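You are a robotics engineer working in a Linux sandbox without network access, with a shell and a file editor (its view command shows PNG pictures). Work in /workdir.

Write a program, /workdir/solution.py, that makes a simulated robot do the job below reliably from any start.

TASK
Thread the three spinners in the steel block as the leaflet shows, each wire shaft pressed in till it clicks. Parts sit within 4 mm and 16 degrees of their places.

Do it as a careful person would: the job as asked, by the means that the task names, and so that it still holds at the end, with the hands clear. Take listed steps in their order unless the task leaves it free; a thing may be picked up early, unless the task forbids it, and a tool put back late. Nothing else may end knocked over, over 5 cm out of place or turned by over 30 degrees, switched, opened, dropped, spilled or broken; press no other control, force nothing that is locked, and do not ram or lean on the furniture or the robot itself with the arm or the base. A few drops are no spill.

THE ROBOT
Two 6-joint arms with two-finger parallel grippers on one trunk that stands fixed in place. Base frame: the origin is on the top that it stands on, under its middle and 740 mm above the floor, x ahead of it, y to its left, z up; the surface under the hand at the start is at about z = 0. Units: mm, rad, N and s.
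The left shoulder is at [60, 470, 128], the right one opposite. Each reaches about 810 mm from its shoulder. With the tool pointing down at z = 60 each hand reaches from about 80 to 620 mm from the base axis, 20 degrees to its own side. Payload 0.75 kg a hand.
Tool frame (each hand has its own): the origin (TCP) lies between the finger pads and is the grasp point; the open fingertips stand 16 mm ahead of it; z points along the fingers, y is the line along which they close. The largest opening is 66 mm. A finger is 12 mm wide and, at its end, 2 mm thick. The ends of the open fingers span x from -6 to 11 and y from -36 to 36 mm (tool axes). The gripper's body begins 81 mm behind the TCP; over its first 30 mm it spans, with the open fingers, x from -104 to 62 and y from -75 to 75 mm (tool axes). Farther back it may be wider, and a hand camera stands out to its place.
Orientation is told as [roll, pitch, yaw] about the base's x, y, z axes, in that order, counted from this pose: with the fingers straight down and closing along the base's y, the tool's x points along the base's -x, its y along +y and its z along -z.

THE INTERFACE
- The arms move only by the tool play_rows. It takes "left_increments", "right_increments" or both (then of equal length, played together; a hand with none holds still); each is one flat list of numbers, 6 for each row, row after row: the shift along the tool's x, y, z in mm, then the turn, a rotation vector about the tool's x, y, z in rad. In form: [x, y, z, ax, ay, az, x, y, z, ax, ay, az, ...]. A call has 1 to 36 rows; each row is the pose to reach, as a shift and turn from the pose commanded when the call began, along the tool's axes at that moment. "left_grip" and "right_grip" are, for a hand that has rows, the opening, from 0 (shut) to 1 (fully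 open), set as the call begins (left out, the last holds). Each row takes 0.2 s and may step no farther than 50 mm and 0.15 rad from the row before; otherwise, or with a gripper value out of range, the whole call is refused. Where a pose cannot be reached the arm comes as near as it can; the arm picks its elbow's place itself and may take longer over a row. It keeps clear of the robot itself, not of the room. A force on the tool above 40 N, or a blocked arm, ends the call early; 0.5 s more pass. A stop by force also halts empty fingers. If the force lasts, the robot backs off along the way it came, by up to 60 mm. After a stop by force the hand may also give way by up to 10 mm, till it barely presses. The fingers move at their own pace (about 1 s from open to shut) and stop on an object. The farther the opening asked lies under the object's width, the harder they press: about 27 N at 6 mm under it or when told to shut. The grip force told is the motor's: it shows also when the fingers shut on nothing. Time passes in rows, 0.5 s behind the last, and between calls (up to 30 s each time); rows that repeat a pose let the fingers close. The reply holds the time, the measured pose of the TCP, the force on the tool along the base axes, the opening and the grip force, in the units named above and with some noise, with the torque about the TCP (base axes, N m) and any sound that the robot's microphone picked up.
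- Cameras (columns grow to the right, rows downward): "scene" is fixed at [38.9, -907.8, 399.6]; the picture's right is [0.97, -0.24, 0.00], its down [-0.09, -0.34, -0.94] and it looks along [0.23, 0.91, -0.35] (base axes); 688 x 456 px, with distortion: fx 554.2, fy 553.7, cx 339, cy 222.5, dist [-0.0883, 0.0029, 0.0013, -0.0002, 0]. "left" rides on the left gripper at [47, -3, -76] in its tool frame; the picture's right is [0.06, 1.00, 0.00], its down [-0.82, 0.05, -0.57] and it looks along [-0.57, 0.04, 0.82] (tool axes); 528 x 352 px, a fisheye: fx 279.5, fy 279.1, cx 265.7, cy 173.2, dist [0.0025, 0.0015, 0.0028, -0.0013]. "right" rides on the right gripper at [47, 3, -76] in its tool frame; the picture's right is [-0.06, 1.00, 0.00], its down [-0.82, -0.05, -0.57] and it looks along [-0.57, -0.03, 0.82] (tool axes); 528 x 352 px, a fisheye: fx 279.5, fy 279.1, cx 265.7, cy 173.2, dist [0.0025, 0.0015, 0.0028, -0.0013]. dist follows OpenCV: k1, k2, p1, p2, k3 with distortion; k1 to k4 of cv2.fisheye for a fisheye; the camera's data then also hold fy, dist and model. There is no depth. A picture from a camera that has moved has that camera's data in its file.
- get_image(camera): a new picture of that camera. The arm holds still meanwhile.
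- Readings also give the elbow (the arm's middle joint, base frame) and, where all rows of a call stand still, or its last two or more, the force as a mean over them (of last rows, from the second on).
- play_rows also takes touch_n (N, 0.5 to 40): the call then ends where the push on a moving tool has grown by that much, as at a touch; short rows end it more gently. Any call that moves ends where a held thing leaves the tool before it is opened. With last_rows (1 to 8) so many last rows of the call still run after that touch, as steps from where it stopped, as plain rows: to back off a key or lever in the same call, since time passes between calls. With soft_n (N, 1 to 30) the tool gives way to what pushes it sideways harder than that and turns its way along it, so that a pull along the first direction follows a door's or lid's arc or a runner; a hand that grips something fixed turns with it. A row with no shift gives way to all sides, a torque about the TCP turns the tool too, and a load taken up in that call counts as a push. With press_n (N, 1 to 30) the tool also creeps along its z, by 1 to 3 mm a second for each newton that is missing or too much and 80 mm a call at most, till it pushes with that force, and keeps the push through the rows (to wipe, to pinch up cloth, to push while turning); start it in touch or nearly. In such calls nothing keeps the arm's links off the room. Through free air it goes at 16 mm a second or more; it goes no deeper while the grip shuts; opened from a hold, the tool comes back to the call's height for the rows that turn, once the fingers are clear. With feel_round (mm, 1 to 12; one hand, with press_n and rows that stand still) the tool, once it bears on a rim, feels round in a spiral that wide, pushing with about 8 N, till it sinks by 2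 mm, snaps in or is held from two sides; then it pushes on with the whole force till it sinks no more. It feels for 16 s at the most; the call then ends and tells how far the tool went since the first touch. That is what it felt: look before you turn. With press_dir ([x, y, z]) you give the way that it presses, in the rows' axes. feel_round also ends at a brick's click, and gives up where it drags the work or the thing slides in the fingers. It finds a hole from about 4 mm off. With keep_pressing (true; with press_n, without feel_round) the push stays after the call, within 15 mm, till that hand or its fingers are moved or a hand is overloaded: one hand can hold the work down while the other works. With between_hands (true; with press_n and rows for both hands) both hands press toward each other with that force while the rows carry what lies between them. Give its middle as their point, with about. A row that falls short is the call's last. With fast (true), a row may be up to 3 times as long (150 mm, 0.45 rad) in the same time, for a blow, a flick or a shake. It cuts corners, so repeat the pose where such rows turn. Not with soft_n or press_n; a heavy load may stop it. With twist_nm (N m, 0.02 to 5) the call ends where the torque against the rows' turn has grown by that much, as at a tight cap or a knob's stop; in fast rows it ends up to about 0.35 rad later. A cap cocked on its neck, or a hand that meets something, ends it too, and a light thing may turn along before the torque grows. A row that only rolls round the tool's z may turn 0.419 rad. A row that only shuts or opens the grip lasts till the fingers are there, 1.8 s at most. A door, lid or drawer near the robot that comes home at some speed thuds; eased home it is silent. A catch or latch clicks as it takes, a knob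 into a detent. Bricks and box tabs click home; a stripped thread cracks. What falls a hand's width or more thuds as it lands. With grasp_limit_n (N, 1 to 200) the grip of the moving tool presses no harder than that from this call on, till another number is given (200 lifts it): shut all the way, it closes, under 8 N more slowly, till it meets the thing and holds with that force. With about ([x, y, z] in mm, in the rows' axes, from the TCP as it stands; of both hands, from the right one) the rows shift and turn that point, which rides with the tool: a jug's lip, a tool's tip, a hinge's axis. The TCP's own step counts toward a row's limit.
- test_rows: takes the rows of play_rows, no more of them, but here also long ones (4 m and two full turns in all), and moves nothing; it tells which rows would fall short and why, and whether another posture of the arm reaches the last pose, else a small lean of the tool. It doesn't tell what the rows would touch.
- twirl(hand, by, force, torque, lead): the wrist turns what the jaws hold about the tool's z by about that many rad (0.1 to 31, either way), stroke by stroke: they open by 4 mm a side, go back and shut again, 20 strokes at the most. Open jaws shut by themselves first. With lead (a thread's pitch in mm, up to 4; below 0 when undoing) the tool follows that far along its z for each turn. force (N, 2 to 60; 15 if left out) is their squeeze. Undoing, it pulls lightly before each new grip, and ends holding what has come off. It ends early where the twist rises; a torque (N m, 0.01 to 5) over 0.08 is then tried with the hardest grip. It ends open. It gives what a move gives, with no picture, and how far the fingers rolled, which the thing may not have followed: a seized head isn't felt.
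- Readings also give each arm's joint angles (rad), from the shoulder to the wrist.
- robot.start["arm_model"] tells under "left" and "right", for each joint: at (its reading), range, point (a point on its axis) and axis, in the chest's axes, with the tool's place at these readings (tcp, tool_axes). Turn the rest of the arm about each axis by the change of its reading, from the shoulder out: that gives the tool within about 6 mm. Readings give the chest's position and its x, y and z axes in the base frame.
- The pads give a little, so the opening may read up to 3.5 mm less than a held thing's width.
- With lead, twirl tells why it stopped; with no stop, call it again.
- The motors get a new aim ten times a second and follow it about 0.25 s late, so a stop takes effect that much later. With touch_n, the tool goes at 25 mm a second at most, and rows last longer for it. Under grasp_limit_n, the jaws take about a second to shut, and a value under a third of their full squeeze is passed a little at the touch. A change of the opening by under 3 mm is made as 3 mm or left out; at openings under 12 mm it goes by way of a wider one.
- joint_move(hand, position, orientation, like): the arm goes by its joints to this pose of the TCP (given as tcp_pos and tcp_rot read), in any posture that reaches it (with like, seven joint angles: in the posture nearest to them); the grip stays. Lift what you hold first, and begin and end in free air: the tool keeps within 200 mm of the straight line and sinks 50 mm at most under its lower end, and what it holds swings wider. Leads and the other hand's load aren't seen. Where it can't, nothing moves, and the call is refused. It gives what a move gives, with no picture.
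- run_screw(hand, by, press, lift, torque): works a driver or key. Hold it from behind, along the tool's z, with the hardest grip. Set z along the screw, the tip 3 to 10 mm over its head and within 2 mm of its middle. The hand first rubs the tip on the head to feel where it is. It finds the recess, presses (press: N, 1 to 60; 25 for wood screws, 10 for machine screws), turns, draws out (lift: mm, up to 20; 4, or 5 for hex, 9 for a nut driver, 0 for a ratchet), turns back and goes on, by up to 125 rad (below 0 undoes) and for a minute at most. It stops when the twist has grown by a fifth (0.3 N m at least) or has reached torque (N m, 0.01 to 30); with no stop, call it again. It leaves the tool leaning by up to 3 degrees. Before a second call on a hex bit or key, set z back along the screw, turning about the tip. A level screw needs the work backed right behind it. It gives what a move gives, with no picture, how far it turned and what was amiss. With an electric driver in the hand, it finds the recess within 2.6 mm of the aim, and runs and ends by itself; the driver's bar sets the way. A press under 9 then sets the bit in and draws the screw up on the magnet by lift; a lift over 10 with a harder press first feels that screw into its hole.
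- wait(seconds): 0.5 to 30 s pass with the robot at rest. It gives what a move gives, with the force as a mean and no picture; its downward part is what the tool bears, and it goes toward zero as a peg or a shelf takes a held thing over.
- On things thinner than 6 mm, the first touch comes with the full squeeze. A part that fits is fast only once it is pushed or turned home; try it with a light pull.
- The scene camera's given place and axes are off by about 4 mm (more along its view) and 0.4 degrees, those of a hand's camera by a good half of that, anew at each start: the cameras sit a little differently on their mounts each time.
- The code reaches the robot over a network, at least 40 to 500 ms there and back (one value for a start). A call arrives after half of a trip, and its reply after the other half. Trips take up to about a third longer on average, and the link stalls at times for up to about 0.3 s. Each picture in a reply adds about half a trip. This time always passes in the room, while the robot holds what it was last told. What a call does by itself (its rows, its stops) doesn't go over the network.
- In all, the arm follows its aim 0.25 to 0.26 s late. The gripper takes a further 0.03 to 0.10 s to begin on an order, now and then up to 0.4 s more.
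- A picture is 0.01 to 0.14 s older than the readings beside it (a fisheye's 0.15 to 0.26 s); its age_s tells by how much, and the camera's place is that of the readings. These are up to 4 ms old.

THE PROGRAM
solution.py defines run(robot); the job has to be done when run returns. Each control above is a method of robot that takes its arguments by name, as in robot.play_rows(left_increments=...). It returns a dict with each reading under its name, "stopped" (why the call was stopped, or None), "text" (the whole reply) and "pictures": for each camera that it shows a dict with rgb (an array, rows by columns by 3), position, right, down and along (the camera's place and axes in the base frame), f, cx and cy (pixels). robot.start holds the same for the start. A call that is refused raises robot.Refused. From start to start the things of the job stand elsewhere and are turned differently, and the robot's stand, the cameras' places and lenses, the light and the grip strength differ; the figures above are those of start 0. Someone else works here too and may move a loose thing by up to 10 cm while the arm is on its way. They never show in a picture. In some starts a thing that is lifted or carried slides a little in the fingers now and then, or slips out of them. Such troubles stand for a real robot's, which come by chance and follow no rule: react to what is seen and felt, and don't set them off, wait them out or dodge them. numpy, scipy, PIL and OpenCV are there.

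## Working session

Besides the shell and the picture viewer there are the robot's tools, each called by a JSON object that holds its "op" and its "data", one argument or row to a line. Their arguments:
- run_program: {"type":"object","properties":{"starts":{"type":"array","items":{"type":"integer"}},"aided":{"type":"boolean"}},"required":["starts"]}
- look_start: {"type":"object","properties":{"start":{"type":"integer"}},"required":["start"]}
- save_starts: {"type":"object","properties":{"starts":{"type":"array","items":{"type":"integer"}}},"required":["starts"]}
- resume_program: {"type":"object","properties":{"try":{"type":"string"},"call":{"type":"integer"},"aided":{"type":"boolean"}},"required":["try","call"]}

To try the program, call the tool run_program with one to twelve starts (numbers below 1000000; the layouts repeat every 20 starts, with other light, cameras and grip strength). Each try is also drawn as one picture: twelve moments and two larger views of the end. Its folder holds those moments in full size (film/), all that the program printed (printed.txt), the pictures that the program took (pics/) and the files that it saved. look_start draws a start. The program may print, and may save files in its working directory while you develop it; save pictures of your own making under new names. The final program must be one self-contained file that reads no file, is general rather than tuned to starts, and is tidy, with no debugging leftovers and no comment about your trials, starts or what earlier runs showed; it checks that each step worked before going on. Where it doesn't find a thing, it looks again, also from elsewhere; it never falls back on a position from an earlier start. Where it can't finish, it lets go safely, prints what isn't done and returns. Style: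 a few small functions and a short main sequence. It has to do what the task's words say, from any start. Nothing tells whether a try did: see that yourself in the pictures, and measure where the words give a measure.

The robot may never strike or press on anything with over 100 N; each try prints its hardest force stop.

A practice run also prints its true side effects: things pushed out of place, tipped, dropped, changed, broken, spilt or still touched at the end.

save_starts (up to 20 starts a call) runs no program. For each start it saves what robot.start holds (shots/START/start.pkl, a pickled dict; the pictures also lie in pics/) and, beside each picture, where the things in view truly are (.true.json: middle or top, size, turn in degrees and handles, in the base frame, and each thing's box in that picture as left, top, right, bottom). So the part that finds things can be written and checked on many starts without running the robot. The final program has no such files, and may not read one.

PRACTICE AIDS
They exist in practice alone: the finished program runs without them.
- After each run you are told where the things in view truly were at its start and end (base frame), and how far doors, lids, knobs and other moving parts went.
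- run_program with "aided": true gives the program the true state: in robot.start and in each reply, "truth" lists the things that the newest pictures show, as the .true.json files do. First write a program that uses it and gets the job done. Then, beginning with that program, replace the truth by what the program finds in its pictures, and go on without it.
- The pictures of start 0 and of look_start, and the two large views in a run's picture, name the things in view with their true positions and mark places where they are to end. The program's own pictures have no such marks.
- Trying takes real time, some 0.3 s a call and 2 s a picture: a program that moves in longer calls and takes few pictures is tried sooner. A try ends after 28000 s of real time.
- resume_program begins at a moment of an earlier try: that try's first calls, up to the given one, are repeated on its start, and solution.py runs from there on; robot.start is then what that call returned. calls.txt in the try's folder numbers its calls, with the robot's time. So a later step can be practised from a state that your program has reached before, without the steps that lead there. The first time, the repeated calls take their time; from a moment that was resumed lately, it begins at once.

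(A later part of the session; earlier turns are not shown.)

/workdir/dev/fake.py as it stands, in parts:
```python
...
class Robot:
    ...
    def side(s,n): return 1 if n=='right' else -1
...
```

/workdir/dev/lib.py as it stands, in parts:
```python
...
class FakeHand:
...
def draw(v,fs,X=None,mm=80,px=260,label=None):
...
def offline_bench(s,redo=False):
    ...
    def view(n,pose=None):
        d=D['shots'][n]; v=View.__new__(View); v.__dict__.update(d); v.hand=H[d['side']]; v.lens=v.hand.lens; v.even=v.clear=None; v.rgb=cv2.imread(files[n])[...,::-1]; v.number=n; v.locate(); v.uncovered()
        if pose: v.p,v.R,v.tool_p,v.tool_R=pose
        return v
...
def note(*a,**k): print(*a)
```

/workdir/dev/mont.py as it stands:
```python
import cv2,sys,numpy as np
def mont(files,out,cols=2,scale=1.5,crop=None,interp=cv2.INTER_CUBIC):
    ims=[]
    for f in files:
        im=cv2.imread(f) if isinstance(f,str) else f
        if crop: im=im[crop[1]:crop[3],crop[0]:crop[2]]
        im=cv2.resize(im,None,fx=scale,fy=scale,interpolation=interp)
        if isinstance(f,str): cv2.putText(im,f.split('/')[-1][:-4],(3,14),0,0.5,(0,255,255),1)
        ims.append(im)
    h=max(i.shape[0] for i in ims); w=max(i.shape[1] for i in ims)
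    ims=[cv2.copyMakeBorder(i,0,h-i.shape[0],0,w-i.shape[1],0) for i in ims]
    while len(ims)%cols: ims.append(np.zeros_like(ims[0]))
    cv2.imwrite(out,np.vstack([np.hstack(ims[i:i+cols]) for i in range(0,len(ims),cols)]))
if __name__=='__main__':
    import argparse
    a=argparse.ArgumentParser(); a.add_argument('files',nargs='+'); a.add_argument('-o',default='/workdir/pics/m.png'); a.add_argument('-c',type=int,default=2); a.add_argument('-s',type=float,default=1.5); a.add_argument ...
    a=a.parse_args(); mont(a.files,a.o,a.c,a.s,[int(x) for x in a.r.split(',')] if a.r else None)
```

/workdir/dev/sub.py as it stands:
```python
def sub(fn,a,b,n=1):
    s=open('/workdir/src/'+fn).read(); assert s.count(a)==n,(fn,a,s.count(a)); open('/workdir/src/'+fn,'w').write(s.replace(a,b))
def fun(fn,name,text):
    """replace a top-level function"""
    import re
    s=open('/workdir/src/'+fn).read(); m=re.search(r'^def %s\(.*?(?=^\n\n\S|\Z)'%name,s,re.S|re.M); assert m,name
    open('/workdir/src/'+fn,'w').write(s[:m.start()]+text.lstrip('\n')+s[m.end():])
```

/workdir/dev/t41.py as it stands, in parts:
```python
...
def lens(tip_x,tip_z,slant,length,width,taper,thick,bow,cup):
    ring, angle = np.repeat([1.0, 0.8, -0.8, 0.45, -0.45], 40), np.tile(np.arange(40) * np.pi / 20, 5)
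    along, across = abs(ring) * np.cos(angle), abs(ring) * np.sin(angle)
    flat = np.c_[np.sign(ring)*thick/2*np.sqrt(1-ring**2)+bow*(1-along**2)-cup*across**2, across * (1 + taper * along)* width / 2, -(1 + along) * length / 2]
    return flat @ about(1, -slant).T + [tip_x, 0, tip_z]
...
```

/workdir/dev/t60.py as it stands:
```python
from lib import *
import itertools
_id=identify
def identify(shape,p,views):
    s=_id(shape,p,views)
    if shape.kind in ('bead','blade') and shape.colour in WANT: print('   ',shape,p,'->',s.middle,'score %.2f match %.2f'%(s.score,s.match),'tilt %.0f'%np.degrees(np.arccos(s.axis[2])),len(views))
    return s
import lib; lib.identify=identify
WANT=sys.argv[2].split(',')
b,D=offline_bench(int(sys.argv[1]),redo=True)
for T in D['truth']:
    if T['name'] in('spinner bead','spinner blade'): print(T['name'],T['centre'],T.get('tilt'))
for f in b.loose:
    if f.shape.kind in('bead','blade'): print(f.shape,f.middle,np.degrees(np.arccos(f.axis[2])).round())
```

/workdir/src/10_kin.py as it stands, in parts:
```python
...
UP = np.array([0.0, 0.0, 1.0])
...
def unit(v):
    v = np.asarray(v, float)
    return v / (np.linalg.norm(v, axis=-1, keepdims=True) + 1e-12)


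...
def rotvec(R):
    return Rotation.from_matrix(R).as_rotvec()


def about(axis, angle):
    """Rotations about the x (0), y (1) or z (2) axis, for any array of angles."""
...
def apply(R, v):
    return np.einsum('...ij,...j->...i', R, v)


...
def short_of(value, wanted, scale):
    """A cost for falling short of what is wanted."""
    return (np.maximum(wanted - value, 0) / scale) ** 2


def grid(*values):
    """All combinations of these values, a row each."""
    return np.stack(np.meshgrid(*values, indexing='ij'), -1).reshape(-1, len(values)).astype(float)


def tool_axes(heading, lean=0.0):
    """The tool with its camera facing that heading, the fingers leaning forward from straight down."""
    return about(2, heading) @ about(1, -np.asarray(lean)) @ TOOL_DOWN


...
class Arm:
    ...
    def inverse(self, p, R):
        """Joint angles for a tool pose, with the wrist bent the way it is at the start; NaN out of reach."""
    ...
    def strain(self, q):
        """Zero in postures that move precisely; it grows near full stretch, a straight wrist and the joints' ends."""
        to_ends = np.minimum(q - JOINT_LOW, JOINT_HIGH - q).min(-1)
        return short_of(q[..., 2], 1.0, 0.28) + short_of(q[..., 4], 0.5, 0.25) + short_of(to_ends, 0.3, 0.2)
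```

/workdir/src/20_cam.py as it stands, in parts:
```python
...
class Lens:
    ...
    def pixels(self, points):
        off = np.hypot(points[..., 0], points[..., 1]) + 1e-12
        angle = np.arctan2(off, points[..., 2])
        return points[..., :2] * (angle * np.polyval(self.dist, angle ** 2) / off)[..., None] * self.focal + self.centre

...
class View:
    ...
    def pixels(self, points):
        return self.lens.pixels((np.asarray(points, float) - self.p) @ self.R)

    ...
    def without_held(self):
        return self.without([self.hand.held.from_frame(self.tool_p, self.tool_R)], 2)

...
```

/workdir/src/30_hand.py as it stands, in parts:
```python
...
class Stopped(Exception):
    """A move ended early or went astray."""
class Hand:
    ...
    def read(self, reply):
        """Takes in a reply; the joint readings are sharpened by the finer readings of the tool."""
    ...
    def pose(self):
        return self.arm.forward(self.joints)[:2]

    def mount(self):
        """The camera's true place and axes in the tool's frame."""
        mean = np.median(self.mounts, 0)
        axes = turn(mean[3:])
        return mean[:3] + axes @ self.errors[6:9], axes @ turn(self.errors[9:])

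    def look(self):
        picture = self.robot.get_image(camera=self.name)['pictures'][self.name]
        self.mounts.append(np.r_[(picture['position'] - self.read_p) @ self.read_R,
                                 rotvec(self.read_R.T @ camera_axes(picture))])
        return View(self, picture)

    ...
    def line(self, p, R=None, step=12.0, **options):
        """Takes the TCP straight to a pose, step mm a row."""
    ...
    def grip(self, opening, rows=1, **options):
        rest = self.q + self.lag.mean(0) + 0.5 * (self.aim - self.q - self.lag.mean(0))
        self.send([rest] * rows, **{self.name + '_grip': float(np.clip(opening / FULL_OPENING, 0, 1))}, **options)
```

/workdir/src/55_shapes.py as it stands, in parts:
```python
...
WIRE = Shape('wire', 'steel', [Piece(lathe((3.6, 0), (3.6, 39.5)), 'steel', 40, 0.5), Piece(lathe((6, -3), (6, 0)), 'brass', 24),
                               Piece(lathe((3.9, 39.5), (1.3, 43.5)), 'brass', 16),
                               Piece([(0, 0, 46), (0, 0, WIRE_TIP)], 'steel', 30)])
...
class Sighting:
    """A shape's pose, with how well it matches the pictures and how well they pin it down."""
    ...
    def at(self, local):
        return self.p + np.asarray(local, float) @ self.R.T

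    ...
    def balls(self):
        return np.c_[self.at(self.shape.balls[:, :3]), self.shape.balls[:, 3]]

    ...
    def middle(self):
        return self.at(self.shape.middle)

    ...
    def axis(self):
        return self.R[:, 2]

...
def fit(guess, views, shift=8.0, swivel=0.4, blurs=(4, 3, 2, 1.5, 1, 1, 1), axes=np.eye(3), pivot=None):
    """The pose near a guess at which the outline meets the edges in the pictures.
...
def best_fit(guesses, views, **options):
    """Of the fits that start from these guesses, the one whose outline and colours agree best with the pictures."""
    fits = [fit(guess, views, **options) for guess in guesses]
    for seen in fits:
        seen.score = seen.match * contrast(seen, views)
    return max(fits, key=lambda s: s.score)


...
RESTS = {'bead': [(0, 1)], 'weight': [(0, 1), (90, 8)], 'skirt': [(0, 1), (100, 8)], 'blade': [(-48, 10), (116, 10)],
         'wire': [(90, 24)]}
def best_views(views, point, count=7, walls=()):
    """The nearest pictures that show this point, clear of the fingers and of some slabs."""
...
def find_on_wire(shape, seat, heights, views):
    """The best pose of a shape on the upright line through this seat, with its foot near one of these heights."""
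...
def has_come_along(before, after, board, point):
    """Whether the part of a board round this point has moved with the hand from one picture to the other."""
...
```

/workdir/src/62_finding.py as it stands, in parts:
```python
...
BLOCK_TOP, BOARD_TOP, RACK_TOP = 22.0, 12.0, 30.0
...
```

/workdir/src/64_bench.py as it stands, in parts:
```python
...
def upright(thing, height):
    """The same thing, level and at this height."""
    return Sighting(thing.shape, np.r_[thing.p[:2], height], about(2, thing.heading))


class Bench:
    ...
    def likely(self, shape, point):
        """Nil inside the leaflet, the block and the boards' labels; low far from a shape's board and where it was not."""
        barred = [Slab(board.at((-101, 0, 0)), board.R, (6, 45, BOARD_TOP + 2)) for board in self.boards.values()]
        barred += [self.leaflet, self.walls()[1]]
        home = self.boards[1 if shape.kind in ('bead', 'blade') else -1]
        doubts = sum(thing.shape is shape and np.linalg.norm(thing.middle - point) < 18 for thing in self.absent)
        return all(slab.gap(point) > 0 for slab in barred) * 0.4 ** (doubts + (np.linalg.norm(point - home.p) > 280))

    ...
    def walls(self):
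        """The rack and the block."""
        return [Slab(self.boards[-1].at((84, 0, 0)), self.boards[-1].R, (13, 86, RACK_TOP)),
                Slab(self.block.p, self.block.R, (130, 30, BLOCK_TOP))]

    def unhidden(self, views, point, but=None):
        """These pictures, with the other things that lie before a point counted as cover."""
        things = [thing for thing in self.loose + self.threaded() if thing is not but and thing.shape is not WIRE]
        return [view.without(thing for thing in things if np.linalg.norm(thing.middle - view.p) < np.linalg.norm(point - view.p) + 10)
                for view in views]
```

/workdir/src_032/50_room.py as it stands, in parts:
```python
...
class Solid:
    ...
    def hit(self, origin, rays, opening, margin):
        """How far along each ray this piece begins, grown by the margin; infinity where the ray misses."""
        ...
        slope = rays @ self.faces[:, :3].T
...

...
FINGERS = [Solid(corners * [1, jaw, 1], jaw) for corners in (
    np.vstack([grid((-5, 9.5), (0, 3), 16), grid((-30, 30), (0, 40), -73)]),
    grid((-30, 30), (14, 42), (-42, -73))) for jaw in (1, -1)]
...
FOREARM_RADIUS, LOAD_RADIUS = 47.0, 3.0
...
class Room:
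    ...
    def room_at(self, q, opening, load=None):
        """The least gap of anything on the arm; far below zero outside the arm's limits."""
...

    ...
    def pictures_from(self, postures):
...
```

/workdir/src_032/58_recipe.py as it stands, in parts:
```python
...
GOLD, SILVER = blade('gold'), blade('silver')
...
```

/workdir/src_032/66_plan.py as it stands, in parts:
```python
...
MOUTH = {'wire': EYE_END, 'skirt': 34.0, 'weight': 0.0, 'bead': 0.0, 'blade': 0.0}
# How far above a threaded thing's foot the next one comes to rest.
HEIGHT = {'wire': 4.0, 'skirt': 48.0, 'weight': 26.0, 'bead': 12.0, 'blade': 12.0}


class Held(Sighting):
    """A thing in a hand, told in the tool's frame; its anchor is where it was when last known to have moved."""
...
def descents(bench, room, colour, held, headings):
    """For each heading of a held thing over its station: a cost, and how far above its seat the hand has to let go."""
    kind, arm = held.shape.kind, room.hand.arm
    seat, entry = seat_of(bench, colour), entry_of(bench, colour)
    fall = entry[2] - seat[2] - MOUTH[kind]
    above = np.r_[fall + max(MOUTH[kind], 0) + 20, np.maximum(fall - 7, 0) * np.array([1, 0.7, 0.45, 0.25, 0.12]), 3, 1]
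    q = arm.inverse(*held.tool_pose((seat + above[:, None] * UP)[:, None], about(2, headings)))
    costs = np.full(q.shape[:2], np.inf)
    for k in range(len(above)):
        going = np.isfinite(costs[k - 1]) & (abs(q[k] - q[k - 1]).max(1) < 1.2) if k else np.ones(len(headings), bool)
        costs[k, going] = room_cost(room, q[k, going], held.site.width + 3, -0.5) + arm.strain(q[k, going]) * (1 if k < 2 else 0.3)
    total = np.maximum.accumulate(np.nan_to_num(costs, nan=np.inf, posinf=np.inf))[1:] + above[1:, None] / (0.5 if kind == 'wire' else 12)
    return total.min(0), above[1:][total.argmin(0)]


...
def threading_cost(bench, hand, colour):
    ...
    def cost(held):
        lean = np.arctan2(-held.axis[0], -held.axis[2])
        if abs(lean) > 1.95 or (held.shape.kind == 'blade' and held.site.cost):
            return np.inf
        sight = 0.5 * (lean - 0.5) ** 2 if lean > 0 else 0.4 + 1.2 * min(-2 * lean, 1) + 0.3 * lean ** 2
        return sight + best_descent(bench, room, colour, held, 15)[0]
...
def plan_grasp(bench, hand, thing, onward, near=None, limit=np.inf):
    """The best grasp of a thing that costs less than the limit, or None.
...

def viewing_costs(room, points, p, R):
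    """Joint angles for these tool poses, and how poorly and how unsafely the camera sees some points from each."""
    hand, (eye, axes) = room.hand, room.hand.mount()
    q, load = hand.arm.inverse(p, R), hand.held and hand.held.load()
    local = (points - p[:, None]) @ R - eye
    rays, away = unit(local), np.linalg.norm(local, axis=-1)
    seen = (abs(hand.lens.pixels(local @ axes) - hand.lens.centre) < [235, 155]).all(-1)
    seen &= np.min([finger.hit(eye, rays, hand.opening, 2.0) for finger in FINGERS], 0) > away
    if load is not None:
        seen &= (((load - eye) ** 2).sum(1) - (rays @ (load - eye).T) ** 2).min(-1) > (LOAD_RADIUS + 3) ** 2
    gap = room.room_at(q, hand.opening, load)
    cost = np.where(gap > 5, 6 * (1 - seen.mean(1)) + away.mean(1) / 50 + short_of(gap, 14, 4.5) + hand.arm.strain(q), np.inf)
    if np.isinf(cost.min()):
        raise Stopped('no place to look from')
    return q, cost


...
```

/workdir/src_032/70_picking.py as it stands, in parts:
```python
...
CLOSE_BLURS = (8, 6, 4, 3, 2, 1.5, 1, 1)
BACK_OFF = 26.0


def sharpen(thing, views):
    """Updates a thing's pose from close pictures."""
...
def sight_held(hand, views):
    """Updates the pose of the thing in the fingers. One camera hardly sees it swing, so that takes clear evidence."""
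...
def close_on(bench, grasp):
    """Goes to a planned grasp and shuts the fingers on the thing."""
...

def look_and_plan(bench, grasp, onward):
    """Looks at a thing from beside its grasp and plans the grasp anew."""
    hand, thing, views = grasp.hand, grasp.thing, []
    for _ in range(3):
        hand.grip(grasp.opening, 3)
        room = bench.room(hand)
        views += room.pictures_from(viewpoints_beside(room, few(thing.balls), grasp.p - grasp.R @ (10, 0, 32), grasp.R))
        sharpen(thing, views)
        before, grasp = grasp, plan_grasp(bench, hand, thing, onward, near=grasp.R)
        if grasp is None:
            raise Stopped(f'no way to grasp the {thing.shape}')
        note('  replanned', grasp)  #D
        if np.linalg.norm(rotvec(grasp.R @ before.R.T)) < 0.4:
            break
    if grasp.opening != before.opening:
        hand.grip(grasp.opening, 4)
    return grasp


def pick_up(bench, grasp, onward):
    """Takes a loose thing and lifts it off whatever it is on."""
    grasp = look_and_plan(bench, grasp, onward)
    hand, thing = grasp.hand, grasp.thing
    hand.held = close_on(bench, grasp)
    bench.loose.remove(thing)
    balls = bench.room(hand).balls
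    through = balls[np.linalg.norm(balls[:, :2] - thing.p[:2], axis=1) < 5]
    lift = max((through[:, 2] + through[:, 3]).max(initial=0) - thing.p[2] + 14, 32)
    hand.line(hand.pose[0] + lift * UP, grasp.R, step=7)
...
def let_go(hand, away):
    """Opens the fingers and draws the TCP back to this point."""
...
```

```bash
cd /workdir/dev; export OPENBLAS_NUM_THREADS=1; python3 - <<'E'
from sub import *
sub('64_bench.py',"board.R, (6, 45, BOARD_TOP + 2))","board.R, (9, 50, BOARD_TOP + 8))")
E
python3 t60.py 9 gold,silver | grep -v bead
```

```text
    gold blade [ 279. -389.   19.] -> [ 279.7  -389.04   16.37] score 0.29 match 0.48 tilt 102 6
    gold blade [ 426. -362.   19.] -> [ 427.35 -363.73   13.23] score 0.32 match 0.50 tilt 64 7
    gold blade [ 300.  202.   19.] -> [ 308.57  207.05   12.37] score 0.07 match 0.18 tilt 77 7
    gold blade [ 351.  292.   19.] -> [ 357.11  283.07    7.1 ] score 0.08 match 0.24 tilt 42 7
    gold blade [ 339.  355.    8.] -> [ 342.59  351.59   13.58] score 0.02 match 0.18 tilt 90 7
    silver blade [ 339. -320.   19.] -> [ 340.94 -319.58   19.33] score 0.54 match 0.71 tilt 49 7
    silver blade [510. -53.  19.] -> [513.36 -56.19  13.4 ] score 0.07 match 0.51 tilt 85 7
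    silver blade [ 510. -104.   19.] -> [ 511.64 -106.28   16.92] score 0.30 match 0.50 tilt 32 7
    silver blade [ 240. -329.   28.] -> [ 238.08 -349.53    8.78] score 0.09 match 0.35 tilt 34 5
spinner blade [340.0, -329.0, 17.0] 45
spinner blade [430.0, -370.0, 9.0] 60
spinner blade [281.0, -387.0, 17.0] 45
gold blade [ 427.22 -363.76   14.2 ] 64.0
gold blade [ 279.55 -389.07   15.8 ] 102.0
silver blade [ 340.76 -319.62   19.54] 49.0
```

```bash
cd /workdir/dev; export OPENBLAS_NUM_THREADS=1; cat > t61.py <<'E'
from lib import *
b,D=offline_bench(9)
shape=GOLD; point=[f for f in b.loose if f.shape is GOLD and f.middle[0]<320][0].middle
views=best_views(b.views,point,walls=b.walls())
pixel = np.mean([np.linalg.norm(v.p - point) for v in views]) / 280
coarse = np.maximum(np.array([5.0, 4.0, 3.0, 2.0]) / pixel * np.ptp(shape.pieces[0].points, axis=0).max() / 45, 2)
poses = [about(2, 2 * np.pi * k / count) @ about(1, np.radians(tilt)) for tilt, count in RESTS[shape.kind] for k in range(count)]
out=[]
for R in poses:
    s=fit(Sighting(shape, point - R @ shape.middle, R), views, swivel=.4, blurs=[*coarse, 1.5])
    s2=best_fit([s],views,swivel=.4,blurs=(2,2,1.5,1,1,1)); out.append(s2)
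    print('%.0f -> %.0f m %.2f | %.0f head %.0f m %.2f s %.2f'%(np.degrees(np.arccos(R[2,2])),np.degrees(np.arccos(s.axis[2])),s.match,np.degrees(np.arccos(s2.axis[2])),np.degrees(s2.heading),s2.match,s2.score))
out.sort(key=lambda s:-s.score)
cv2.imwrite('../pics/a.png',np.vstack([np.hstack([draw(v,s,point,mm=80,px=200) for v in views[:6]]) for s in out[:1]+[o for o in out if o.axis[2]>0.5][:1]]))
E
python3 t61.py
```

```text
48 -> 86 m 0.40 | 86 head 89 m 0.41 s 0.23
48 -> 86 m 0.41 | 86 head 101 m 0.42 s 0.27
48 -> 86 m 0.42 | 86 head 100 m 0.42 s 0.27
48 -> 88 m 0.41 | 86 head 103 m 0.43 s 0.28
48 -> 75 m 0.34 | 77 head 169 m 0.35 s 0.14
48 -> 47 m 0.47 | 46 head -130 m 0.48 s 0.28
48 -> 47 m 0.47 | 46 head -130 m 0.48 s 0.28
48 -> 48 m 0.46 | 46 head -130 m 0.48 s 0.28
48 -> 52 m 0.36 | 50 head -127 m 0.45 s 0.25
48 -> 45 m 0.22 | 42 head -82 m 0.27 s 0.02
116 -> 103 m 0.45 | 103 head -106 m 0.47 s 0.28
116 -> 105 m 0.47 | 103 head -107 m 0.47 s 0.28
116 -> 105 m 0.46 | 104 head -107 m 0.47 s 0.28
116 -> 99 m 0.46 | 102 head -103 m 0.48 s 0.29
116 -> 103 m 0.31 | 98 head -25 m 0.35 s 0.16
116 -> 128 m 0.31 | 131 head 46 m 0.33 s 0.01
116 -> 130 m 0.33 | 131 head 48 m 0.33 s 0.01
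116 -> 130 m 0.33 | 131 head 48 m 0.33 s 0.01
116 -> 131 m 0.32 | 131 head 49 m 0.33 s 0.01
116 -> 118 m 0.29 | 117 head 144 m 0.29 s 0.01
```

View /workdir/pics/a.png

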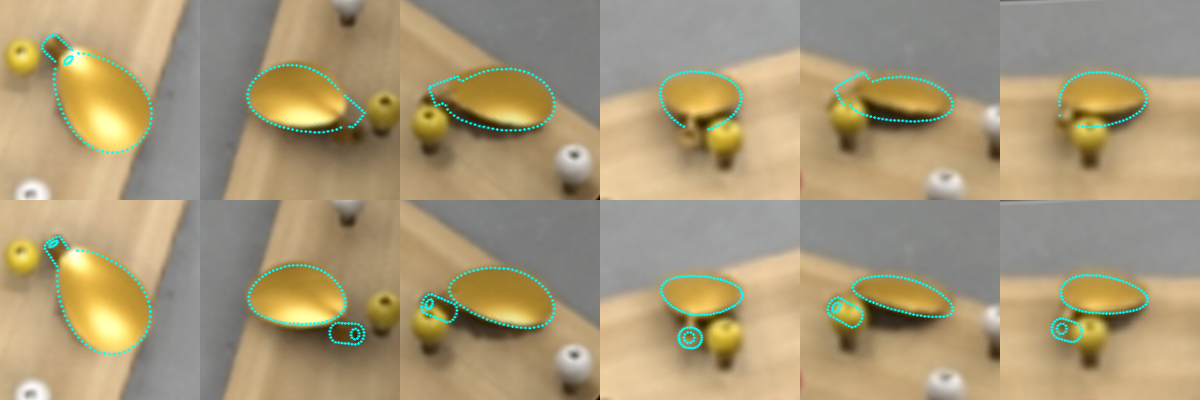

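```bash
cd /workdir/runs; grep -h '!!!!!' 032_*/log.txt | sed 's/^ *[0-9]* !!!!! //' | cut -c1-150 | sort | uniq -c | sort -rn | head -40; grep -H 'heard' 032_*/log.txt | grep -v snap | cut -c1-150 | head -20; grep -H 'left the fingers' 03[12]_*/log.txt | cut -c1-200
```

```text
      8 the fingers missed the gold blade ['attempt', 'fetch', 'pick_up', 'close_on']
      7 no place to lay the brass weight down ['start_afresh', 'get_clear', 'lay_down']
      6 the fingers missed the silver blade ['attempt', 'turn_blade', 'close_on']
      5 the gold blade does not go in ['attempt', 'put_on', 'search']
      4 the red bead does not go in ['attempt', 'put_on', 'search']
      3 the silver blade does not go in ['attempt', 'put_on', 'search']
      3 the green skirt does not go in ['attempt', 'put_on', 'search']
      3 no way to grasp the brass weight ['attempt', 'fetch']
      2 the white bead has not come to its seat ['attempt']
      2 the purple skirt does not go in ['attempt', 'put_on', 'search']
      2 the brass weight does not go in ['attempt', 'put_on', 'search']
      2 no place to lay the brass weight down ['attempt', 'fetch', 'lay_down']
      1 the yellow bead does not go in ['attempt', 'put_on', 'search']
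      1 the silver blade is not where it was ['attempt', 'turn_blade', 'look_and_plan', 'sharpen']
      1 the silver blade has not come to its seat ['attempt']
      1 the purple skirt is not where it was ['attempt', 'fetch', 'pick_up', 'look_and_plan', 'sharpen']
      1 the orange skirt is not where it was ['attempt', 'fetch', 'pick_up', 'look_and_plan', 'sharpen']
      1 the gold blade is not where it was ['attempt', 'fetch', 'pick_up', 'look_and_plan', 'sharpen']
      1 the fingers missed the silver blade ['attempt', 'fetch', 'pick_up', 'close_on']
      1 the fingers missed the red bead ['attempt', 'fetch', 'pick_up', 'close_on']
      1 the fingers missed the orange skirt ['attempt', 'fetch', 'pick_up', 'close_on']
      1 the fingers missed the brass weight ['attempt', 'fetch', 'pick_up', 'close_on']
      1 the brass weight has not come to its seat ['attempt']
      1 stopped in row 7 (right hand): the held thing left the tool; the commanded pose is now the measured one ['attempt', 'fetch', 'pick_up', 'line', 'follo
      1 stopped in row 7 (left hand): the held thing left the tool; the commanded pose is now the measured one ['start_afresh', 'get_clear', 'follow', 'send']
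      1 stopped in row 6 (right hand): the force on the tool passed its limit at 40 N (the readings are from after the stop); the commanded pose is now the me
      1 stopped in row 6 (left hand): the held thing left the tool; the commanded pose is now the measured one ['attempt', 'fetch', 'pick_up', 'line', 'follow
      1 stopped in row 5 (right hand): the force on the tool passed its limit at 40 N (the readings are from after the stop); the commanded pose is now the me
      1 stopped in row 29 (left hand): the arm was blocked (hand on something outside); the commanded pose is now the measured one ['attempt', 'put_on', 'sear
      1 stopped in row 28 (left hand): the force on the tool passed its limit at 44 N (the readings are from after the stop); the commanded pose is now the me
      1 stopped in row 12 (left hand): the held thing left the tool; the commanded pose is now the measured one ['start_afresh', 'get_clear', 'lay_down', 'tra
      1 no way to grasp the brass weight ['attempt', 'fetch', 'pick_up', 'look_and_plan']
      1 no way to bring the brass weight down as it is held ['attempt', 'put_on', 'search', 'plan_descent']
      1 no gold blade in sight ['attempt', 'fetch']
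032_start16/log.txt:  953    >> heard: thud
032_start16/log.txt: 1166    >> heard: thud
```

```bash
cd /workdir/dev; cat t55.py t58.py dry.py summ.py
```

```text
import lib
from lib import *
CASES=[('031_start9',(148,149,150,151),50),('032_start1',(151,152,153,155,161,169),-3),('032_start13',(184,191),3),('032_start14',(137,138),113),('032_start14',(140,141,142,143),None),('032_start14',(145,221,222),1),('032_start17',(256,263),1),('032_start6',(164,253),1),('032_start18',(177,178,180,181,182,183,186,187,189,190),0)]
DATA=[]
for run,ks,tr in CASES:
    D=load2(run); b=bench_of(D)
    for k in ks:
        s,vs=D['fitted'](k); z=134 if run=='032_start1' and k<160 else 127.3
        below=[t for t in b.stacks['purple'] if t.shape is not SILVER]
        DATA.append((run[-2:],k,tr,b,np.r_[b.stacks['purple'][0].p[:2],z],vs[-2:],below))
def masked(v,things):
    v=copy.copy(v); v.clear=v.uncovered().copy(); v.even=v.balanced()
    for t in things:
        for piece in t.shape.pieces:
            if piece.hull and t.shape is not WIRE: cv2.fillConvexPoly(v.clear,cv2.convexHull(v.pixels(t.at(piece.points)).round().astype(np.int32)),0)
    return v
es0=lib.edge_signs
def es(scale,pen):
    def f(piece,colours,shade):
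        if piece.material!='steel' or len(piece.points)==2: return es0(piece,colours,shade)
        bright=colours[...,4:-4,:].mean(-1)+30; edge=np.linalg.norm(colours[...,5:-3,:]-colours[...,3:-5,:],axis=-1)/bright
        own=belief(colours,'steel',shade); inside=(own[...,:-8]+own[...,2:-6])/2
        return edge**2/(edge**2+scale**2)*(0.12+0.88*np.minimum(inside,1))*pen
    return f
def smooth(seen,views):
    spots,_,_=outline(seen.shape,(np.array([v.p for v in views])-seen.p)@seen.R); main=seen.shape.pieces[0]; m=main.points.mean(0); out=[]
    for v,rim in zip(views,spots[:,:main.spots]):
        w=v.pixels(seen.at(m+np.linspace(0.1,0.85,16)[:,None,None]*(rim-m))).astype(np.float32)
        g=np.log(cv2.remap(v.balanced(),w,None,cv2.INTER_LINEAR).mean(-1)+30); ok=cv2.remap(v.uncovered(),w,None,cv2.INTER_NEAREST).min(0)>0
        out.extend(np.exp(-(abs(np.diff(g,axis=0)).max(0)/0.08)**2)[ok])
    return (np.sum(out)+0.5)/(len(out)+1)
def sweep(b,seat,vs,sm):
    H=np.radians(np.arange(0,360,20)); fits=[]
    for h in H:
        f=fit(Sighting(SILVER,seat,about(2,h-heading_error(b,0.))),vs,(1,1,2),(0.02,0.02,0.2),(6,4,3,2,1.5,1,1),pivot=6*UP); f.score=f.match*contrast(f,vs)*(smooth(f,vs) if sm else 1); f.h=np.degrees(heading_error(b,f.heading)); fits.append(f)
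    best=max(fits,key=lambda f:f.score); sec=max([f.score for f in fits if abs(wrap(np.radians(f.h-best.h)))>0.3])
    return '%4.0f %.2f x%.1f'%(best.h,best.score,best.score/sec)
for r,k,tr,b,seat,vs,below in DATA:
    out=[]; mv=[masked(v,below) for v in vs]
    SILVER.pieces[0].material='silver'; lib.edge_signs=es0; out.append(sweep(b,seat,mv,0))
    SILVER.pieces[0].material='steel'; out.append(sweep(b,seat,mv,0)); out.append(sweep(b,seat,mv,1))
    lib.edge_signs=es(0.08,1); out.append(sweep(b,seat,mv,1)); out.append(sweep(b,seat,vs,1))
    print(r,k,'%4s'%tr,' | '.join(out),flush=True)
import lib
from lib import *
exec(open('t55.py').read().split("for r,k,tr")[0].split("def masked")[1].join(["def masked",""]))
W=BEADS['white']; DATA=[]
for run in sorted(glob.glob('/workdir/runs/032_start*')):
    run=os.path.basename(run); D=load2(run); F=D['fits']; b=bench_of(D)
    for k,f in enumerate(F):
        if not f['word'].startswith('  on'): continue
        c=min(STATIONS,key=lambda c:np.linalg.norm((b.hole(c)-f['p'])[:2])); st=b.stacks[c]
        n={'purple':3,'orange':5}.get(c)
        if n is None or len(st)<n: continue
        if f['shape']=='bead white' and len(st)>n and abs(f['p'][2]-seat_of(b,c,n)[2])<4: kind='pos' if f['score']>0.045 else '?'
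        elif f['shape']==st[n-1].shape.kind+' '+st[n-1].shape.colour and f['score']>0.25 and abs(f['p'][2]-st[n-1].p[2])<1: kind='neg'
        else: continue
        DATA.append((kind,run[-2:],k,np.r_[f['p'][:2],seat_of(b,c,n)[2]],D['fitted'](k)[1][:2],st[:n]))
def test(seat,vs,sm):
    f=fit(fit(Sighting(W,seat,np.eye(3)),vs,(1,1,5),0.01,(8,5,3,1.5)),vs,(1,1,5),0.01,(3,2,1.5,1,1)); return f.match*contrast(f,vs)*(smooth(f,vs) if sm else 1)*(np.linalg.norm(f.p-seat)<4)
R={}
for kind,r,k,seat,vs,below in DATA:
    mv=[masked(v,below) for v in vs]; o=[]
    W.pieces[0].material='white'; lib.edge_signs=es0; o+=[test(seat,vs,0),test(seat,mv,0)]
    for v in mv: v.shade=1.8
    o.append(test(seat,mv,0))
    for v in mv: v.shade=1.0
    W.pieces[0].material='steel'; lib.edge_signs=es(0.08,1); o+=[test(seat,mv,0),test(seat,mv,1)]
    R.setdefault(kind,[]).append(o)
for kind,o in R.items():
    print(kind,len(o))
    for c in np.array(o).T: print('   ',np.sort(c)[[0,1,2,len(c)//2,-3,-2,-1]] if len(c)>3 else c)
"""kinematic dry run of the whole job on surveyed layouts: python3 dry.py 0 1 2 (log in /tmp/dry/log.txt)"""
import os; os.environ['OPENBLAS_NUM_THREADS']='1'
import sys,os,pickle,time,traceback,numpy as np
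os.makedirs('/tmp/dry%s'%sys.argv[1],exist_ok=True); os.chdir('/tmp/dry%s'%sys.argv[1])
sys.path.insert(0,'/workdir/dev')
import lib, fake
S=fake.S
def ffit(g,views,*a,**k):
    s=S['Sighting'](g.shape,g.p,g.R); s.match=s.score=.5; s.spread=np.full(6,.1); return s
S['fit']=ffit; S['best_fit']=lambda gs,views,**k: ffit(gs[0],views)
S['View'].balanced=lambda s:None; S['View'].without=lambda s,h:s; S['View'].uncovered=lambda s:None
S['Hand'].learn_lag=lambda *a:None; S['find_line']=lambda *a:(np.zeros(3),2); S['is_caught']=lambda h:True
_c=S['close_on']
def close_on(b,g): g.hand.robot.width=g.site.width-1; return _c(b,g)
S['close_on']=close_on
def press(h): h.clicked=True
S['press_home']=press
CUR=[None]*4; _a=S['add_part']; TRUE={}
def add_part(b,c,sh): CUR[:]='%s@%s'%(sh,c),c,sh,len(b.stacks[c]); TRUE.pop(c,0) if sh.kind=='blade' else 0; _a(b,c,sh)
S['add_part']=add_part
_l=S['let_go']; LAST=[None]
def let_go(h,away): LAST[0]=h.held.from_frame(*h.pose); _l(h,away)
S['let_go']=let_go
_o=S['on_station']
def on_station(b,h,c,sh,seat):
    s=_o(b,h,c,sh,seat)
    if sh.kind=='blade' and LAST[0].shape is sh: s.R=S['about'](2,LAST[0].heading)
    LAST[0]=S['Sighting'](S['WIRE'],s.p,s.R)
    return s
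S['on_station']=on_station
class R2(fake.Robot):
    def play_rows(s,**k):
        for n in s.q:
            if k.get(n+'_grip')==0: k[n+'_grip']=s.width/66
        return super().play_rows(**k)
for s in map(int,sys.argv[1:]):
    ob,D=lib.offline_bench(s); st=S['state_of']
    r=R2({h.name:lib.parked(h)-h.errors[:6] for h in ob.hands}); hands=S['Hand'](r,'left'),S['Hand'](r,'right'); b=S['Bench'](hands)
    for h,o in zip(ob.hands,hands): h.lag=np.zeros((2,6)); h.aim=o.q; h.lens=o.lens
    S['restore'](b,st(ob)); t=time.time(); S['note']('######## layout',s); out=[]
    for h in hands: h.mounts=[np.median(h.mounts,0)]*2000
    def retries(b,action):
        try: action(False)
        except S['Stopped'] as e:
            tb=traceback.extract_tb(e.__traceback__); out.append('%s: %s %s'%(CUR[0],e,[f.name for f in tb[2:]])); S['note'](traceback.format_exc())
            colour,sh,k=CUR[1:]
            if len(b.stacks[colour])<=k:
                if not any(h.held for h in hands) and sum(x.shape is sh for x in b.loose+b.threaded())==sum(x is sh for st_ in S['STEPS'] for x in st_.values()): b.loose.remove([x for x in b.loose if x.shape is sh][0])
                b.stacks[colour].append(S['Sighting'](sh,S['seat_of'](b,colour),S['about'](2,-S['heading_error'](b,0.))))
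            for h in hands: h.held=None; r.q[h.name]=S['parked'](h)-h.errors[:6]
            for h in hands: h.read(r.reply()); h.aim=h.q
    S['with_retries']=retries; S['TURNS'].clear()
    S['thread_spinners'](b)
    print(s,'%.0fs calls %d pics %d t %.0f'%(time.time()-t,r.calls,r.pics,r.t),*out,sep='\n   ' if out else ' ',flush=True)
"""summ.py run...: one line per part"""
import sys,re
for run in sys.argv[1:]:
    print('##',run); out=None
    for l in open(f'/workdir/runs/{run}/log.txt'):
        w=l.split(); f=re.findall(r'#(\d+)',l)
        if '=====' in l:
            if out: print(out)
            out='%5s %-22s'%(w[0],' '.join(w[2:5]).replace(' cpu',''))
        elif out is None or len(w)<2: continue
        elif w[1]=='sharpen': out+=' S%s'%w[5][1:]
        elif w[1]=='replanned': out+='(%s%s)'%(w[2][0],re.search(r'lean (\S+)',l)[1])
        elif w[1]=='shift': out+=' shift'
        elif w[1]=='turn': out+=' turn%s'%w[-1]
        elif w[1]=='held': out+=' h%s'%w[3][1:] if not out.endswith(('x','w','J')) else ''
        elif w[1]=='target': out+=' T%s'%w[3][1:]
        elif w[1]=='hover': out+=' x' if not out.endswith(('x','"','w','J')) else 'x'
        elif w[1]=='apart' and float(re.search(r'\[\s*(\S+)',l)[1])>4.6: out+='w'
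        elif 'TAKEN' in l: out+='J'
        elif w[1]=='seated': out+=' in'
        elif w[1]=='on': out+=' O%s[%s %s]'%(w[4][1:],re.search(r'off \[(.*?)\]',l)[1].split()[2],re.search(r'heading (\S+)',l)[1].split('.')[0] if 'blade' in out or 'align' in out else '')
        elif w[1]=='!!!!!': out+=' !!'+' '.join(w[2:7])+'\n      '
        elif w[1]=='>>' and 'snap' not in l: out+=' <%s>'%' '.join(w[2:8])
        if f and w[1] in('sharpen','on'): out+='#'+f[0]
    print(out)
```

```bash
cd /workdir/dev; export OPENBLAS_NUM_THREADS=1; python3 - <<'E'
from sub import *
P='66_plan.py'
sub(P,"above[1:, None] / (0.5 if kind == 'wire' else 12)","above[1:, None] / FREE_FALL.get(kind, 12.0)")
sub(P,"""'bead': 12.0, 'blade': 12.0}
""","""'bead': 12.0, 'blade': 12.0}
# How far above its seat a thing may well be let go: a wire has to be pressed, and a blade cants on the wire and sticks.
FREE_FALL = {'wire': 0.5, 'blade': 2.0}
""")
sub(P,"        sight = 0.5 * (lean - 0.5) ** 2 if lean > 0 else","        sight = 0.5 * (lean - 0.5) ** 2 + short_of(1.2, lean, 0.3) if lean > 0 else")
s=open('/workdir/src/'+P).read()
s=s[:s.index('def viewing_costs')]+'''def likeness(eyes, others):
    """A cost for each pair of eyes that look at the origin from about the same side."""
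    a, b = unit(eyes), unit(np.reshape(others, (-1, 3)))
    round_it = abs(np.outer(a[:, 0], b[:, 1]) - np.outer(a[:, 1], b[:, 0]))
    return short_of(cdist(a, b), 0.55, 0.15) + short_of(round_it, 0.25, 0.1)


def viewing_costs(room, points, p, R, taken):
    """Joint angles for these tool poses, and how poorly, unsafely and as in the pictures taken each shows some points."""
    hand, (eye, axes), middle = room.hand, room.hand.mount(), points.mean(0)
    q, load = hand.arm.inverse(p, R), hand.held and hand.held.load()
    local = (points - p[:, None]) @ R - eye
    rays, away = unit(local), np.linalg.norm(local, axis=-1)
    seen = (abs(hand.lens.pixels(local @ axes) - hand.lens.centre) < [235, 155]).all(-1)
    seen &= np.min([finger.hit(eye, rays, hand.opening, 2.0) for finger in FINGERS], 0) > away
    if load is not None:
        seen &= (((load - eye) ** 2).sum(1) - (rays @ (load - eye).T) ** 2).min(-1) > (LOAD_RADIUS + 3) ** 2
    hidden, gap = 1 - seen.mean(1), room.room_at(q, hand.opening, load)
    cost = 4 * hidden + 10 * hidden ** 2 + away.mean(1) / 50 + short_of(gap, 14, 4.5) + hand.arm.strain(q)
    cost += 0.3 * likeness(p + R @ eye - middle, [view.p - middle for view in taken]).max(1, initial=0)
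    if not (gap > 5).any():
        raise Stopped('no place to look from')
    return q, np.where(gap > 5, cost, np.inf)


def viewpoints_beside(room, points, p, R, taken, count=2):
    """Postures near a pose and with much its axes, from which some points are seen from different sides."""
    aside = unit(R[:, 1] * [1, 1, 0])
    offsets = grid(np.arange(-60, 61, 20), np.arange(-48, 49, 12), (-30, -15, 0, 15, 35, 60, 100), (0, 0.35, 0.7))
    places, axes = p + offsets[:, :3] @ np.array([np.cross(aside, UP), aside, UP]), R @ about(1, offsets[:, 3])
    q, cost = viewing_costs(room, points, places, axes, taken)
    cost = cost + np.linalg.norm(offsets[:, :3], axis=1) / 70 + 3 * offsets[:, 3]
    eyes = places + axes @ room.hand.mount()[0] - points.mean(0)
    alike = likeness(eyes, eyes)
    chosen = list(np.unravel_index((cost[:, None] + cost + alike).argmin(), alike.shape))
    while len(chosen) < count:
        chosen.append(np.argmin(cost + 0.5 * alike[chosen].sum(0)))
    return sorted(q[chosen], key=lambda q: np.linalg.norm(q - room.hand.joints))


def side_view(room, thing, taken):
    """A tool pose near the present posture for a picture of a thing from a new side."""
    heading, lean, y, z = grid(np.radians(np.arange(0, 360, 15)), np.radians((20, 35, 50)), (-10, 10), (38, 60)).T
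    R = tool_axes(heading, lean)
    p = thing.middle - apply(R, np.c_[0 * y + 15, y, z])
    q, cost = viewing_costs(room, few(thing.balls), p, R, taken)
    best = np.argmin(cost + np.linalg.norm(np.nan_to_num(q) - room.hand.joints, axis=1) + (lean - 0.8) ** 2)
    return p[best], R[best]


def few(balls):
    return balls[::len(balls) // 25 + 1, :3]
'''
open('/workdir/src/'+P,'w').write(s)

P='70_picking.py'
sub(P,"BACK_OFF = 26.0\n","""BACK_OFF = 26.0
# The share of a sure score that will do after one, two and three rounds of pictures.
LENIENCE = (1.0, 0.8, 0.6)
""")
fun(P,'sharpen','''
def sharpen(bench, thing, views):
    """A thing's pose as close pictures show it."""
    shape, standing = thing.shape, thing.axis[2] > 0.98
    on_wire = any(stack and stack[0] is not thing and np.linalg.norm((thing.p - stack[0].p)[:2]) < 5 for stack in bench.stacks.values())
    views = bench.unhidden(views, thing.middle, but=thing)
    swivel = 0.2 if not standing else {'skirt': 0.06, 'blade': (0.02, 0.02, 0.2)}.get(shape.kind, 0.003)
    options = dict(shift=6.0, swivel=swivel, blurs=CLOSE_BLURS)
    guess = upright(thing, thing.p[2]) if standing and shape.kind != 'skirt' else thing
    seen = best_fit([guess], views, **options)
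    if on_wire and seen.score < 1.5 * shape.sure_score:
        seen = max(seen, find_on_wire(shape, thing.p, thing.p[2] + np.array([-5, 0, 5]), views), key=lambda s: s.score)
    elif not on_wire and (seen.score < shape.sure_score or shape.kind == 'blade'):
        guesses = [Sighting(shape, guess.p + shift, guess.R) for shift in grid((-7, 0, 7), (-7, 0, 7), 0)]
        seen = best_fit(guesses + [identify(shape, thing.middle, views)], views, **options)
    note('  sharpen', shape, 'score %.2f match %.2f' % (seen.score, seen.match), 'moved', seen.middle - thing.middle, 'turned %.1f' % np.degrees(np.linalg.norm(rotvec(seen.R @ thing.R.T))), 'tilt %.1f' % np.degrees(np.arccos(min(seen.axis[2], 1))), 'low %.1f' % seen.at(shape.points)[:, 2].min(), fits=[(seen, views)])  #D
    return seen
''')
fun(P,'look_and_plan','''
def look_and_plan(bench, grasp, onward):
    """Looks at a thing from beside its grasp and plans the grasp anew; again while in doubt, or if much has changed."""
    hand, thing, views, doubts = grasp.hand, grasp.thing, [], 0
    hand.grip(grasp.opening, 3)
    for _ in range(5):
        room = bench.room(hand)
        views += room.pictures_from(viewpoints_beside(room, few(thing.balls), grasp.p - grasp.R @ (10, 0, 32), grasp.R, views))
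        seen = sharpen(bench, thing, views)
        if seen.score < LENIENCE[doubts] * thing.shape.sure_score:
            doubts += 1
            if doubts == len(LENIENCE):
                break
            continue
        moved, thing.p, thing.R = np.linalg.norm(seen.middle - thing.middle), seen.p, seen.R
        before, grasp = grasp, plan_grasp(bench, hand, thing, onward, near=grasp.R)
        if grasp is None:
            raise Stopped(f'no way to grasp the {thing.shape}')
        note('  replanned', grasp)  #D
        if grasp.opening != before.opening:
            hand.grip(grasp.opening, 4)
        if moved > 7:
            views = []
        elif np.linalg.norm(rotvec(grasp.R @ before.R.T)) < 0.4 or len(views) > 4:
            return grasp
    bench.absent.append(thing)
    raise Stopped(f'the {thing.shape} is not where it was')
''')
fun(P,'pick_up','''
def lift_clear(bench, hand, thing):
    """Lifts the held thing, in short steps while a peg runs through it, and sees that the board stays behind."""
    (p, R), balls = hand.pose, bench.room(hand).balls
    through = balls[np.linalg.norm(balls[:, :2] - thing.p[:2], axis=1) < 5]
    top = (through[:, 2] + through[:, 3]).max(initial=RACK_TOP if thing.shape is WIRE else 0) - thing.p[2]
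    tight = top - MOUTH[thing.shape.kind] + 2 if thing.axis[2] > 0.95 else 0
    board = min(bench.boards.values(), key=lambda b: np.linalg.norm(b.p - thing.p))
    for rise in np.linspace(0, tight, max(int(tight / 5), 0) + 2)[1:] if tight > 0 else ():
        hand.line(p + rise * UP, R, step=2, learn=False)
        note('   lift', rise.round(), hand.pose[0] - p - rise * UP)  #D
    before = tight > 0 and np.linalg.norm((board.p - thing.p)[:2]) < 150 and hand.look()
    hand.line(p + max(top + 14, tight + 16, 32) * UP, R, step=7)
    after = hand.look()
    if before and has_come_along(before.without_held(), after.without_held(), board, thing.p):
        hand.line(p, R, step=3, learn=False)
        let_go(hand, p - BACK_OFF * R[:, 2])
        raise Stopped(f'the {thing.shape} sticks on its peg')
    return after


def pick_up(bench, grasp, onward):
    """Takes a loose thing and lifts it off whatever it is on."""
    grasp = look_and_plan(bench, grasp, onward)
    hand, thing = grasp.hand, grasp.thing
    hand.held = close_on(bench, grasp)
    bench.loose.remove(thing)
    sight_held(hand, [lift_clear(bench, hand, thing)])
''')
E
grep -n "resting_places" -A22 ../src/70_picking.py | head -5; grep -n "no place to lay" -B12 ../runs/032_*/log.txt | grep -v "depth\|hover" | cut -c1-260 | head -60
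```

```text
123:def resting_places(bench, hand):
124-    """Poses over the bare table for the held thing, the likely best first: in free room, its top toward the shoulder."""
125-    held, shape, room, arm = hand.held, hand.held.shape, bench.room(hand), hand.arm
126-    spots = grid(np.arange(150, 480, 30), np.arange(-480, 481, 30), 8)
127-    free = np.min([room.to_balls(spots, room.balls)] + [slab.gap(spots) for slab in room.slabs], 0)
../runs/032_start12/log.txt-190-  960   shut 19.6 off [0.8 0.2 0.0] [-0.1  0.2 -0.0]
../runs/032_start12/log.txt-191-  964 !!!!! the fingers missed the brass weight ['attempt', 'fetch', 'pick_up', 'close_on']
../runs/032_start12/log.txt-192- 1125   on station score 0.00 match 0.09 off [ 0.3  0.9 -2.6] tilt 3.0 heading -8.5 #52
../runs/032_start12/log.txt-193- 1135   on station score 0.02 match 0.12 off [-2.7  2.3 51.6] tilt 3.8 heading -6.3 #53
../runs/032_start12/log.txt-194- 1140  plan None
../runs/032_start12/log.txt-195- 1140  shift left brass weight at [335.6 203.7  34.5] tilt 168 cost 0.4 w14 op27 lean -170 slant 22 pad [5.0 8.0]
../runs/032_start12/log.txt-196- 1150   sharpen brass weight score 0.32 match 0.41 moved [-0.0 -1.9  0.5] turned 5.4 tilt 164.4 low 9.5 #54
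../runs/032_start12/log.txt-197- 1150   replanned left brass weight at [335.4 202.7  34.8] tilt 164 cost 0.6 w14 op27 lean -170 slant 26 pad [5.0 8.0]
../runs/032_start12/log.txt-198- 1166   shut 12.3 off [-1.5 -0.3 -0.7] [-0.2  0.0  0.2]
../runs/032_start12/log.txt-199- 1166   in hand y 0.3 #55
../runs/032_start12/log.txt-200- 1169    loose score 0.43 match 0.48 moved [-0.5  0.4 -2.3] turned [  1.8 -88.4   2.7] 
../runs/032_start12/log.txt-201- 1169   held score 0.32 match 0.42 moved [-0.5  0.3 -1.5] turned [1.3 0.1 0.2] y 0.32 lean -170 op 12.3 #56
../runs/032_start12/log.txt:202: 1169 !!!!! no place to lay the brass weight down ['attempt', 'fetch', 'lay_down']
../runs/032_start12/log.txt:203: 1176 !!!!! no place to lay the brass weight down ['start_afresh', 'get_clear', 'lay_down']
../runs/032_start12/log.txt:204: 1177 !!!!! no place to lay the brass weight down ['start_afresh', 'get_clear', 'lay_down']
../runs/032_start12/log.txt:205: 1178 !!!!! no place to lay the brass weight down ['start_afresh', 'get_clear', 'lay_down']
--
../runs/032_start15/log.txt-186-  938    apart [2.1 0.6] [0.2 0.1 2.2]
../runs/032_start15/log.txt-187-  943   seated [ 0.2 -0.2  1.1] 12.4
../runs/032_start15/log.txt-188-  955   on station score 0.60 match 0.63 off [-0.8 -0.4  2.2] tilt 0.8 heading -5.0 #51
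../runs/032_start15/log.txt-189-  961 ===== orange brass weight cpu 64 calls 483
../runs/032_start15/log.txt-190-  961  plan left brass weight at [427.3 353.5  36.2] tilt 157 cost 10.9 w14 op27 lean 110 slant 47 pad [ 5.0 14.5]
../runs/032_start15/log.txt-191-  961  shift left brass weight at [427.3 353.5  36.2] tilt 157 cost 0.2 w14 op27 lean 170 slant 33 pad [-0.0  8.0]
../runs/032_start15/log.txt-192-  969   sharpen brass weight score 0.38 match 0.42 moved [ 1.2  2.5 -5.7] turned 18.8 tilt 175.7 low 5.9 #52
../runs/032_start15/log.txt-193-  969   replanned left brass weight at [426.1 359.3  31.5] tilt 176 cost 0.9 w14 op27 lean 160 slant 24 pad [-0.0  8.0]
../runs/032_start15/log.txt-194-  980   shut 12.2 off [ 0.7 -0.2  0.1] [-0.2  0.0  0.2]
../runs/032_start15/log.txt-195-  980   in hand y 0.2 #53
../runs/032_start15/log.txt-196-  983    loose score 0.26 match 0.31 moved [ 1.3 -0.0 -4.9] turned [ -3.2 -16.6  -4.0] 
../runs/032_start15/log.txt-197-  983   held score 0.18 match 0.24 moved [ 0.2 -0.1 -1.2] turned [ 1.2 -0.0 -0.4] y -0.07 lean 160 op 12.2 #54
../runs/032_start15/log.txt:198:  983 !!!!! no place to lay the brass weight down ['attempt', 'fetch', 'lay_down']
../runs/032_start15/log.txt:199:  989 !!!!! no place to lay the brass weight down ['start_afresh', 'get_clear', 'lay_down']
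../runs/032_start15/log.txt:200:  990 !!!!! no place to lay the brass weight down ['start_afresh', 'get_clear', 'lay_down']
../runs/032_start15/log.txt:201:  990 !!!!! no place to lay the brass weight down ['start_afresh', 'get_clear', 'lay_down']
../runs/032_start15/log.txt:202:  991 !!!!! no place to lay the brass weight down ['start_afresh', 'get_clear', 'lay_down']
```

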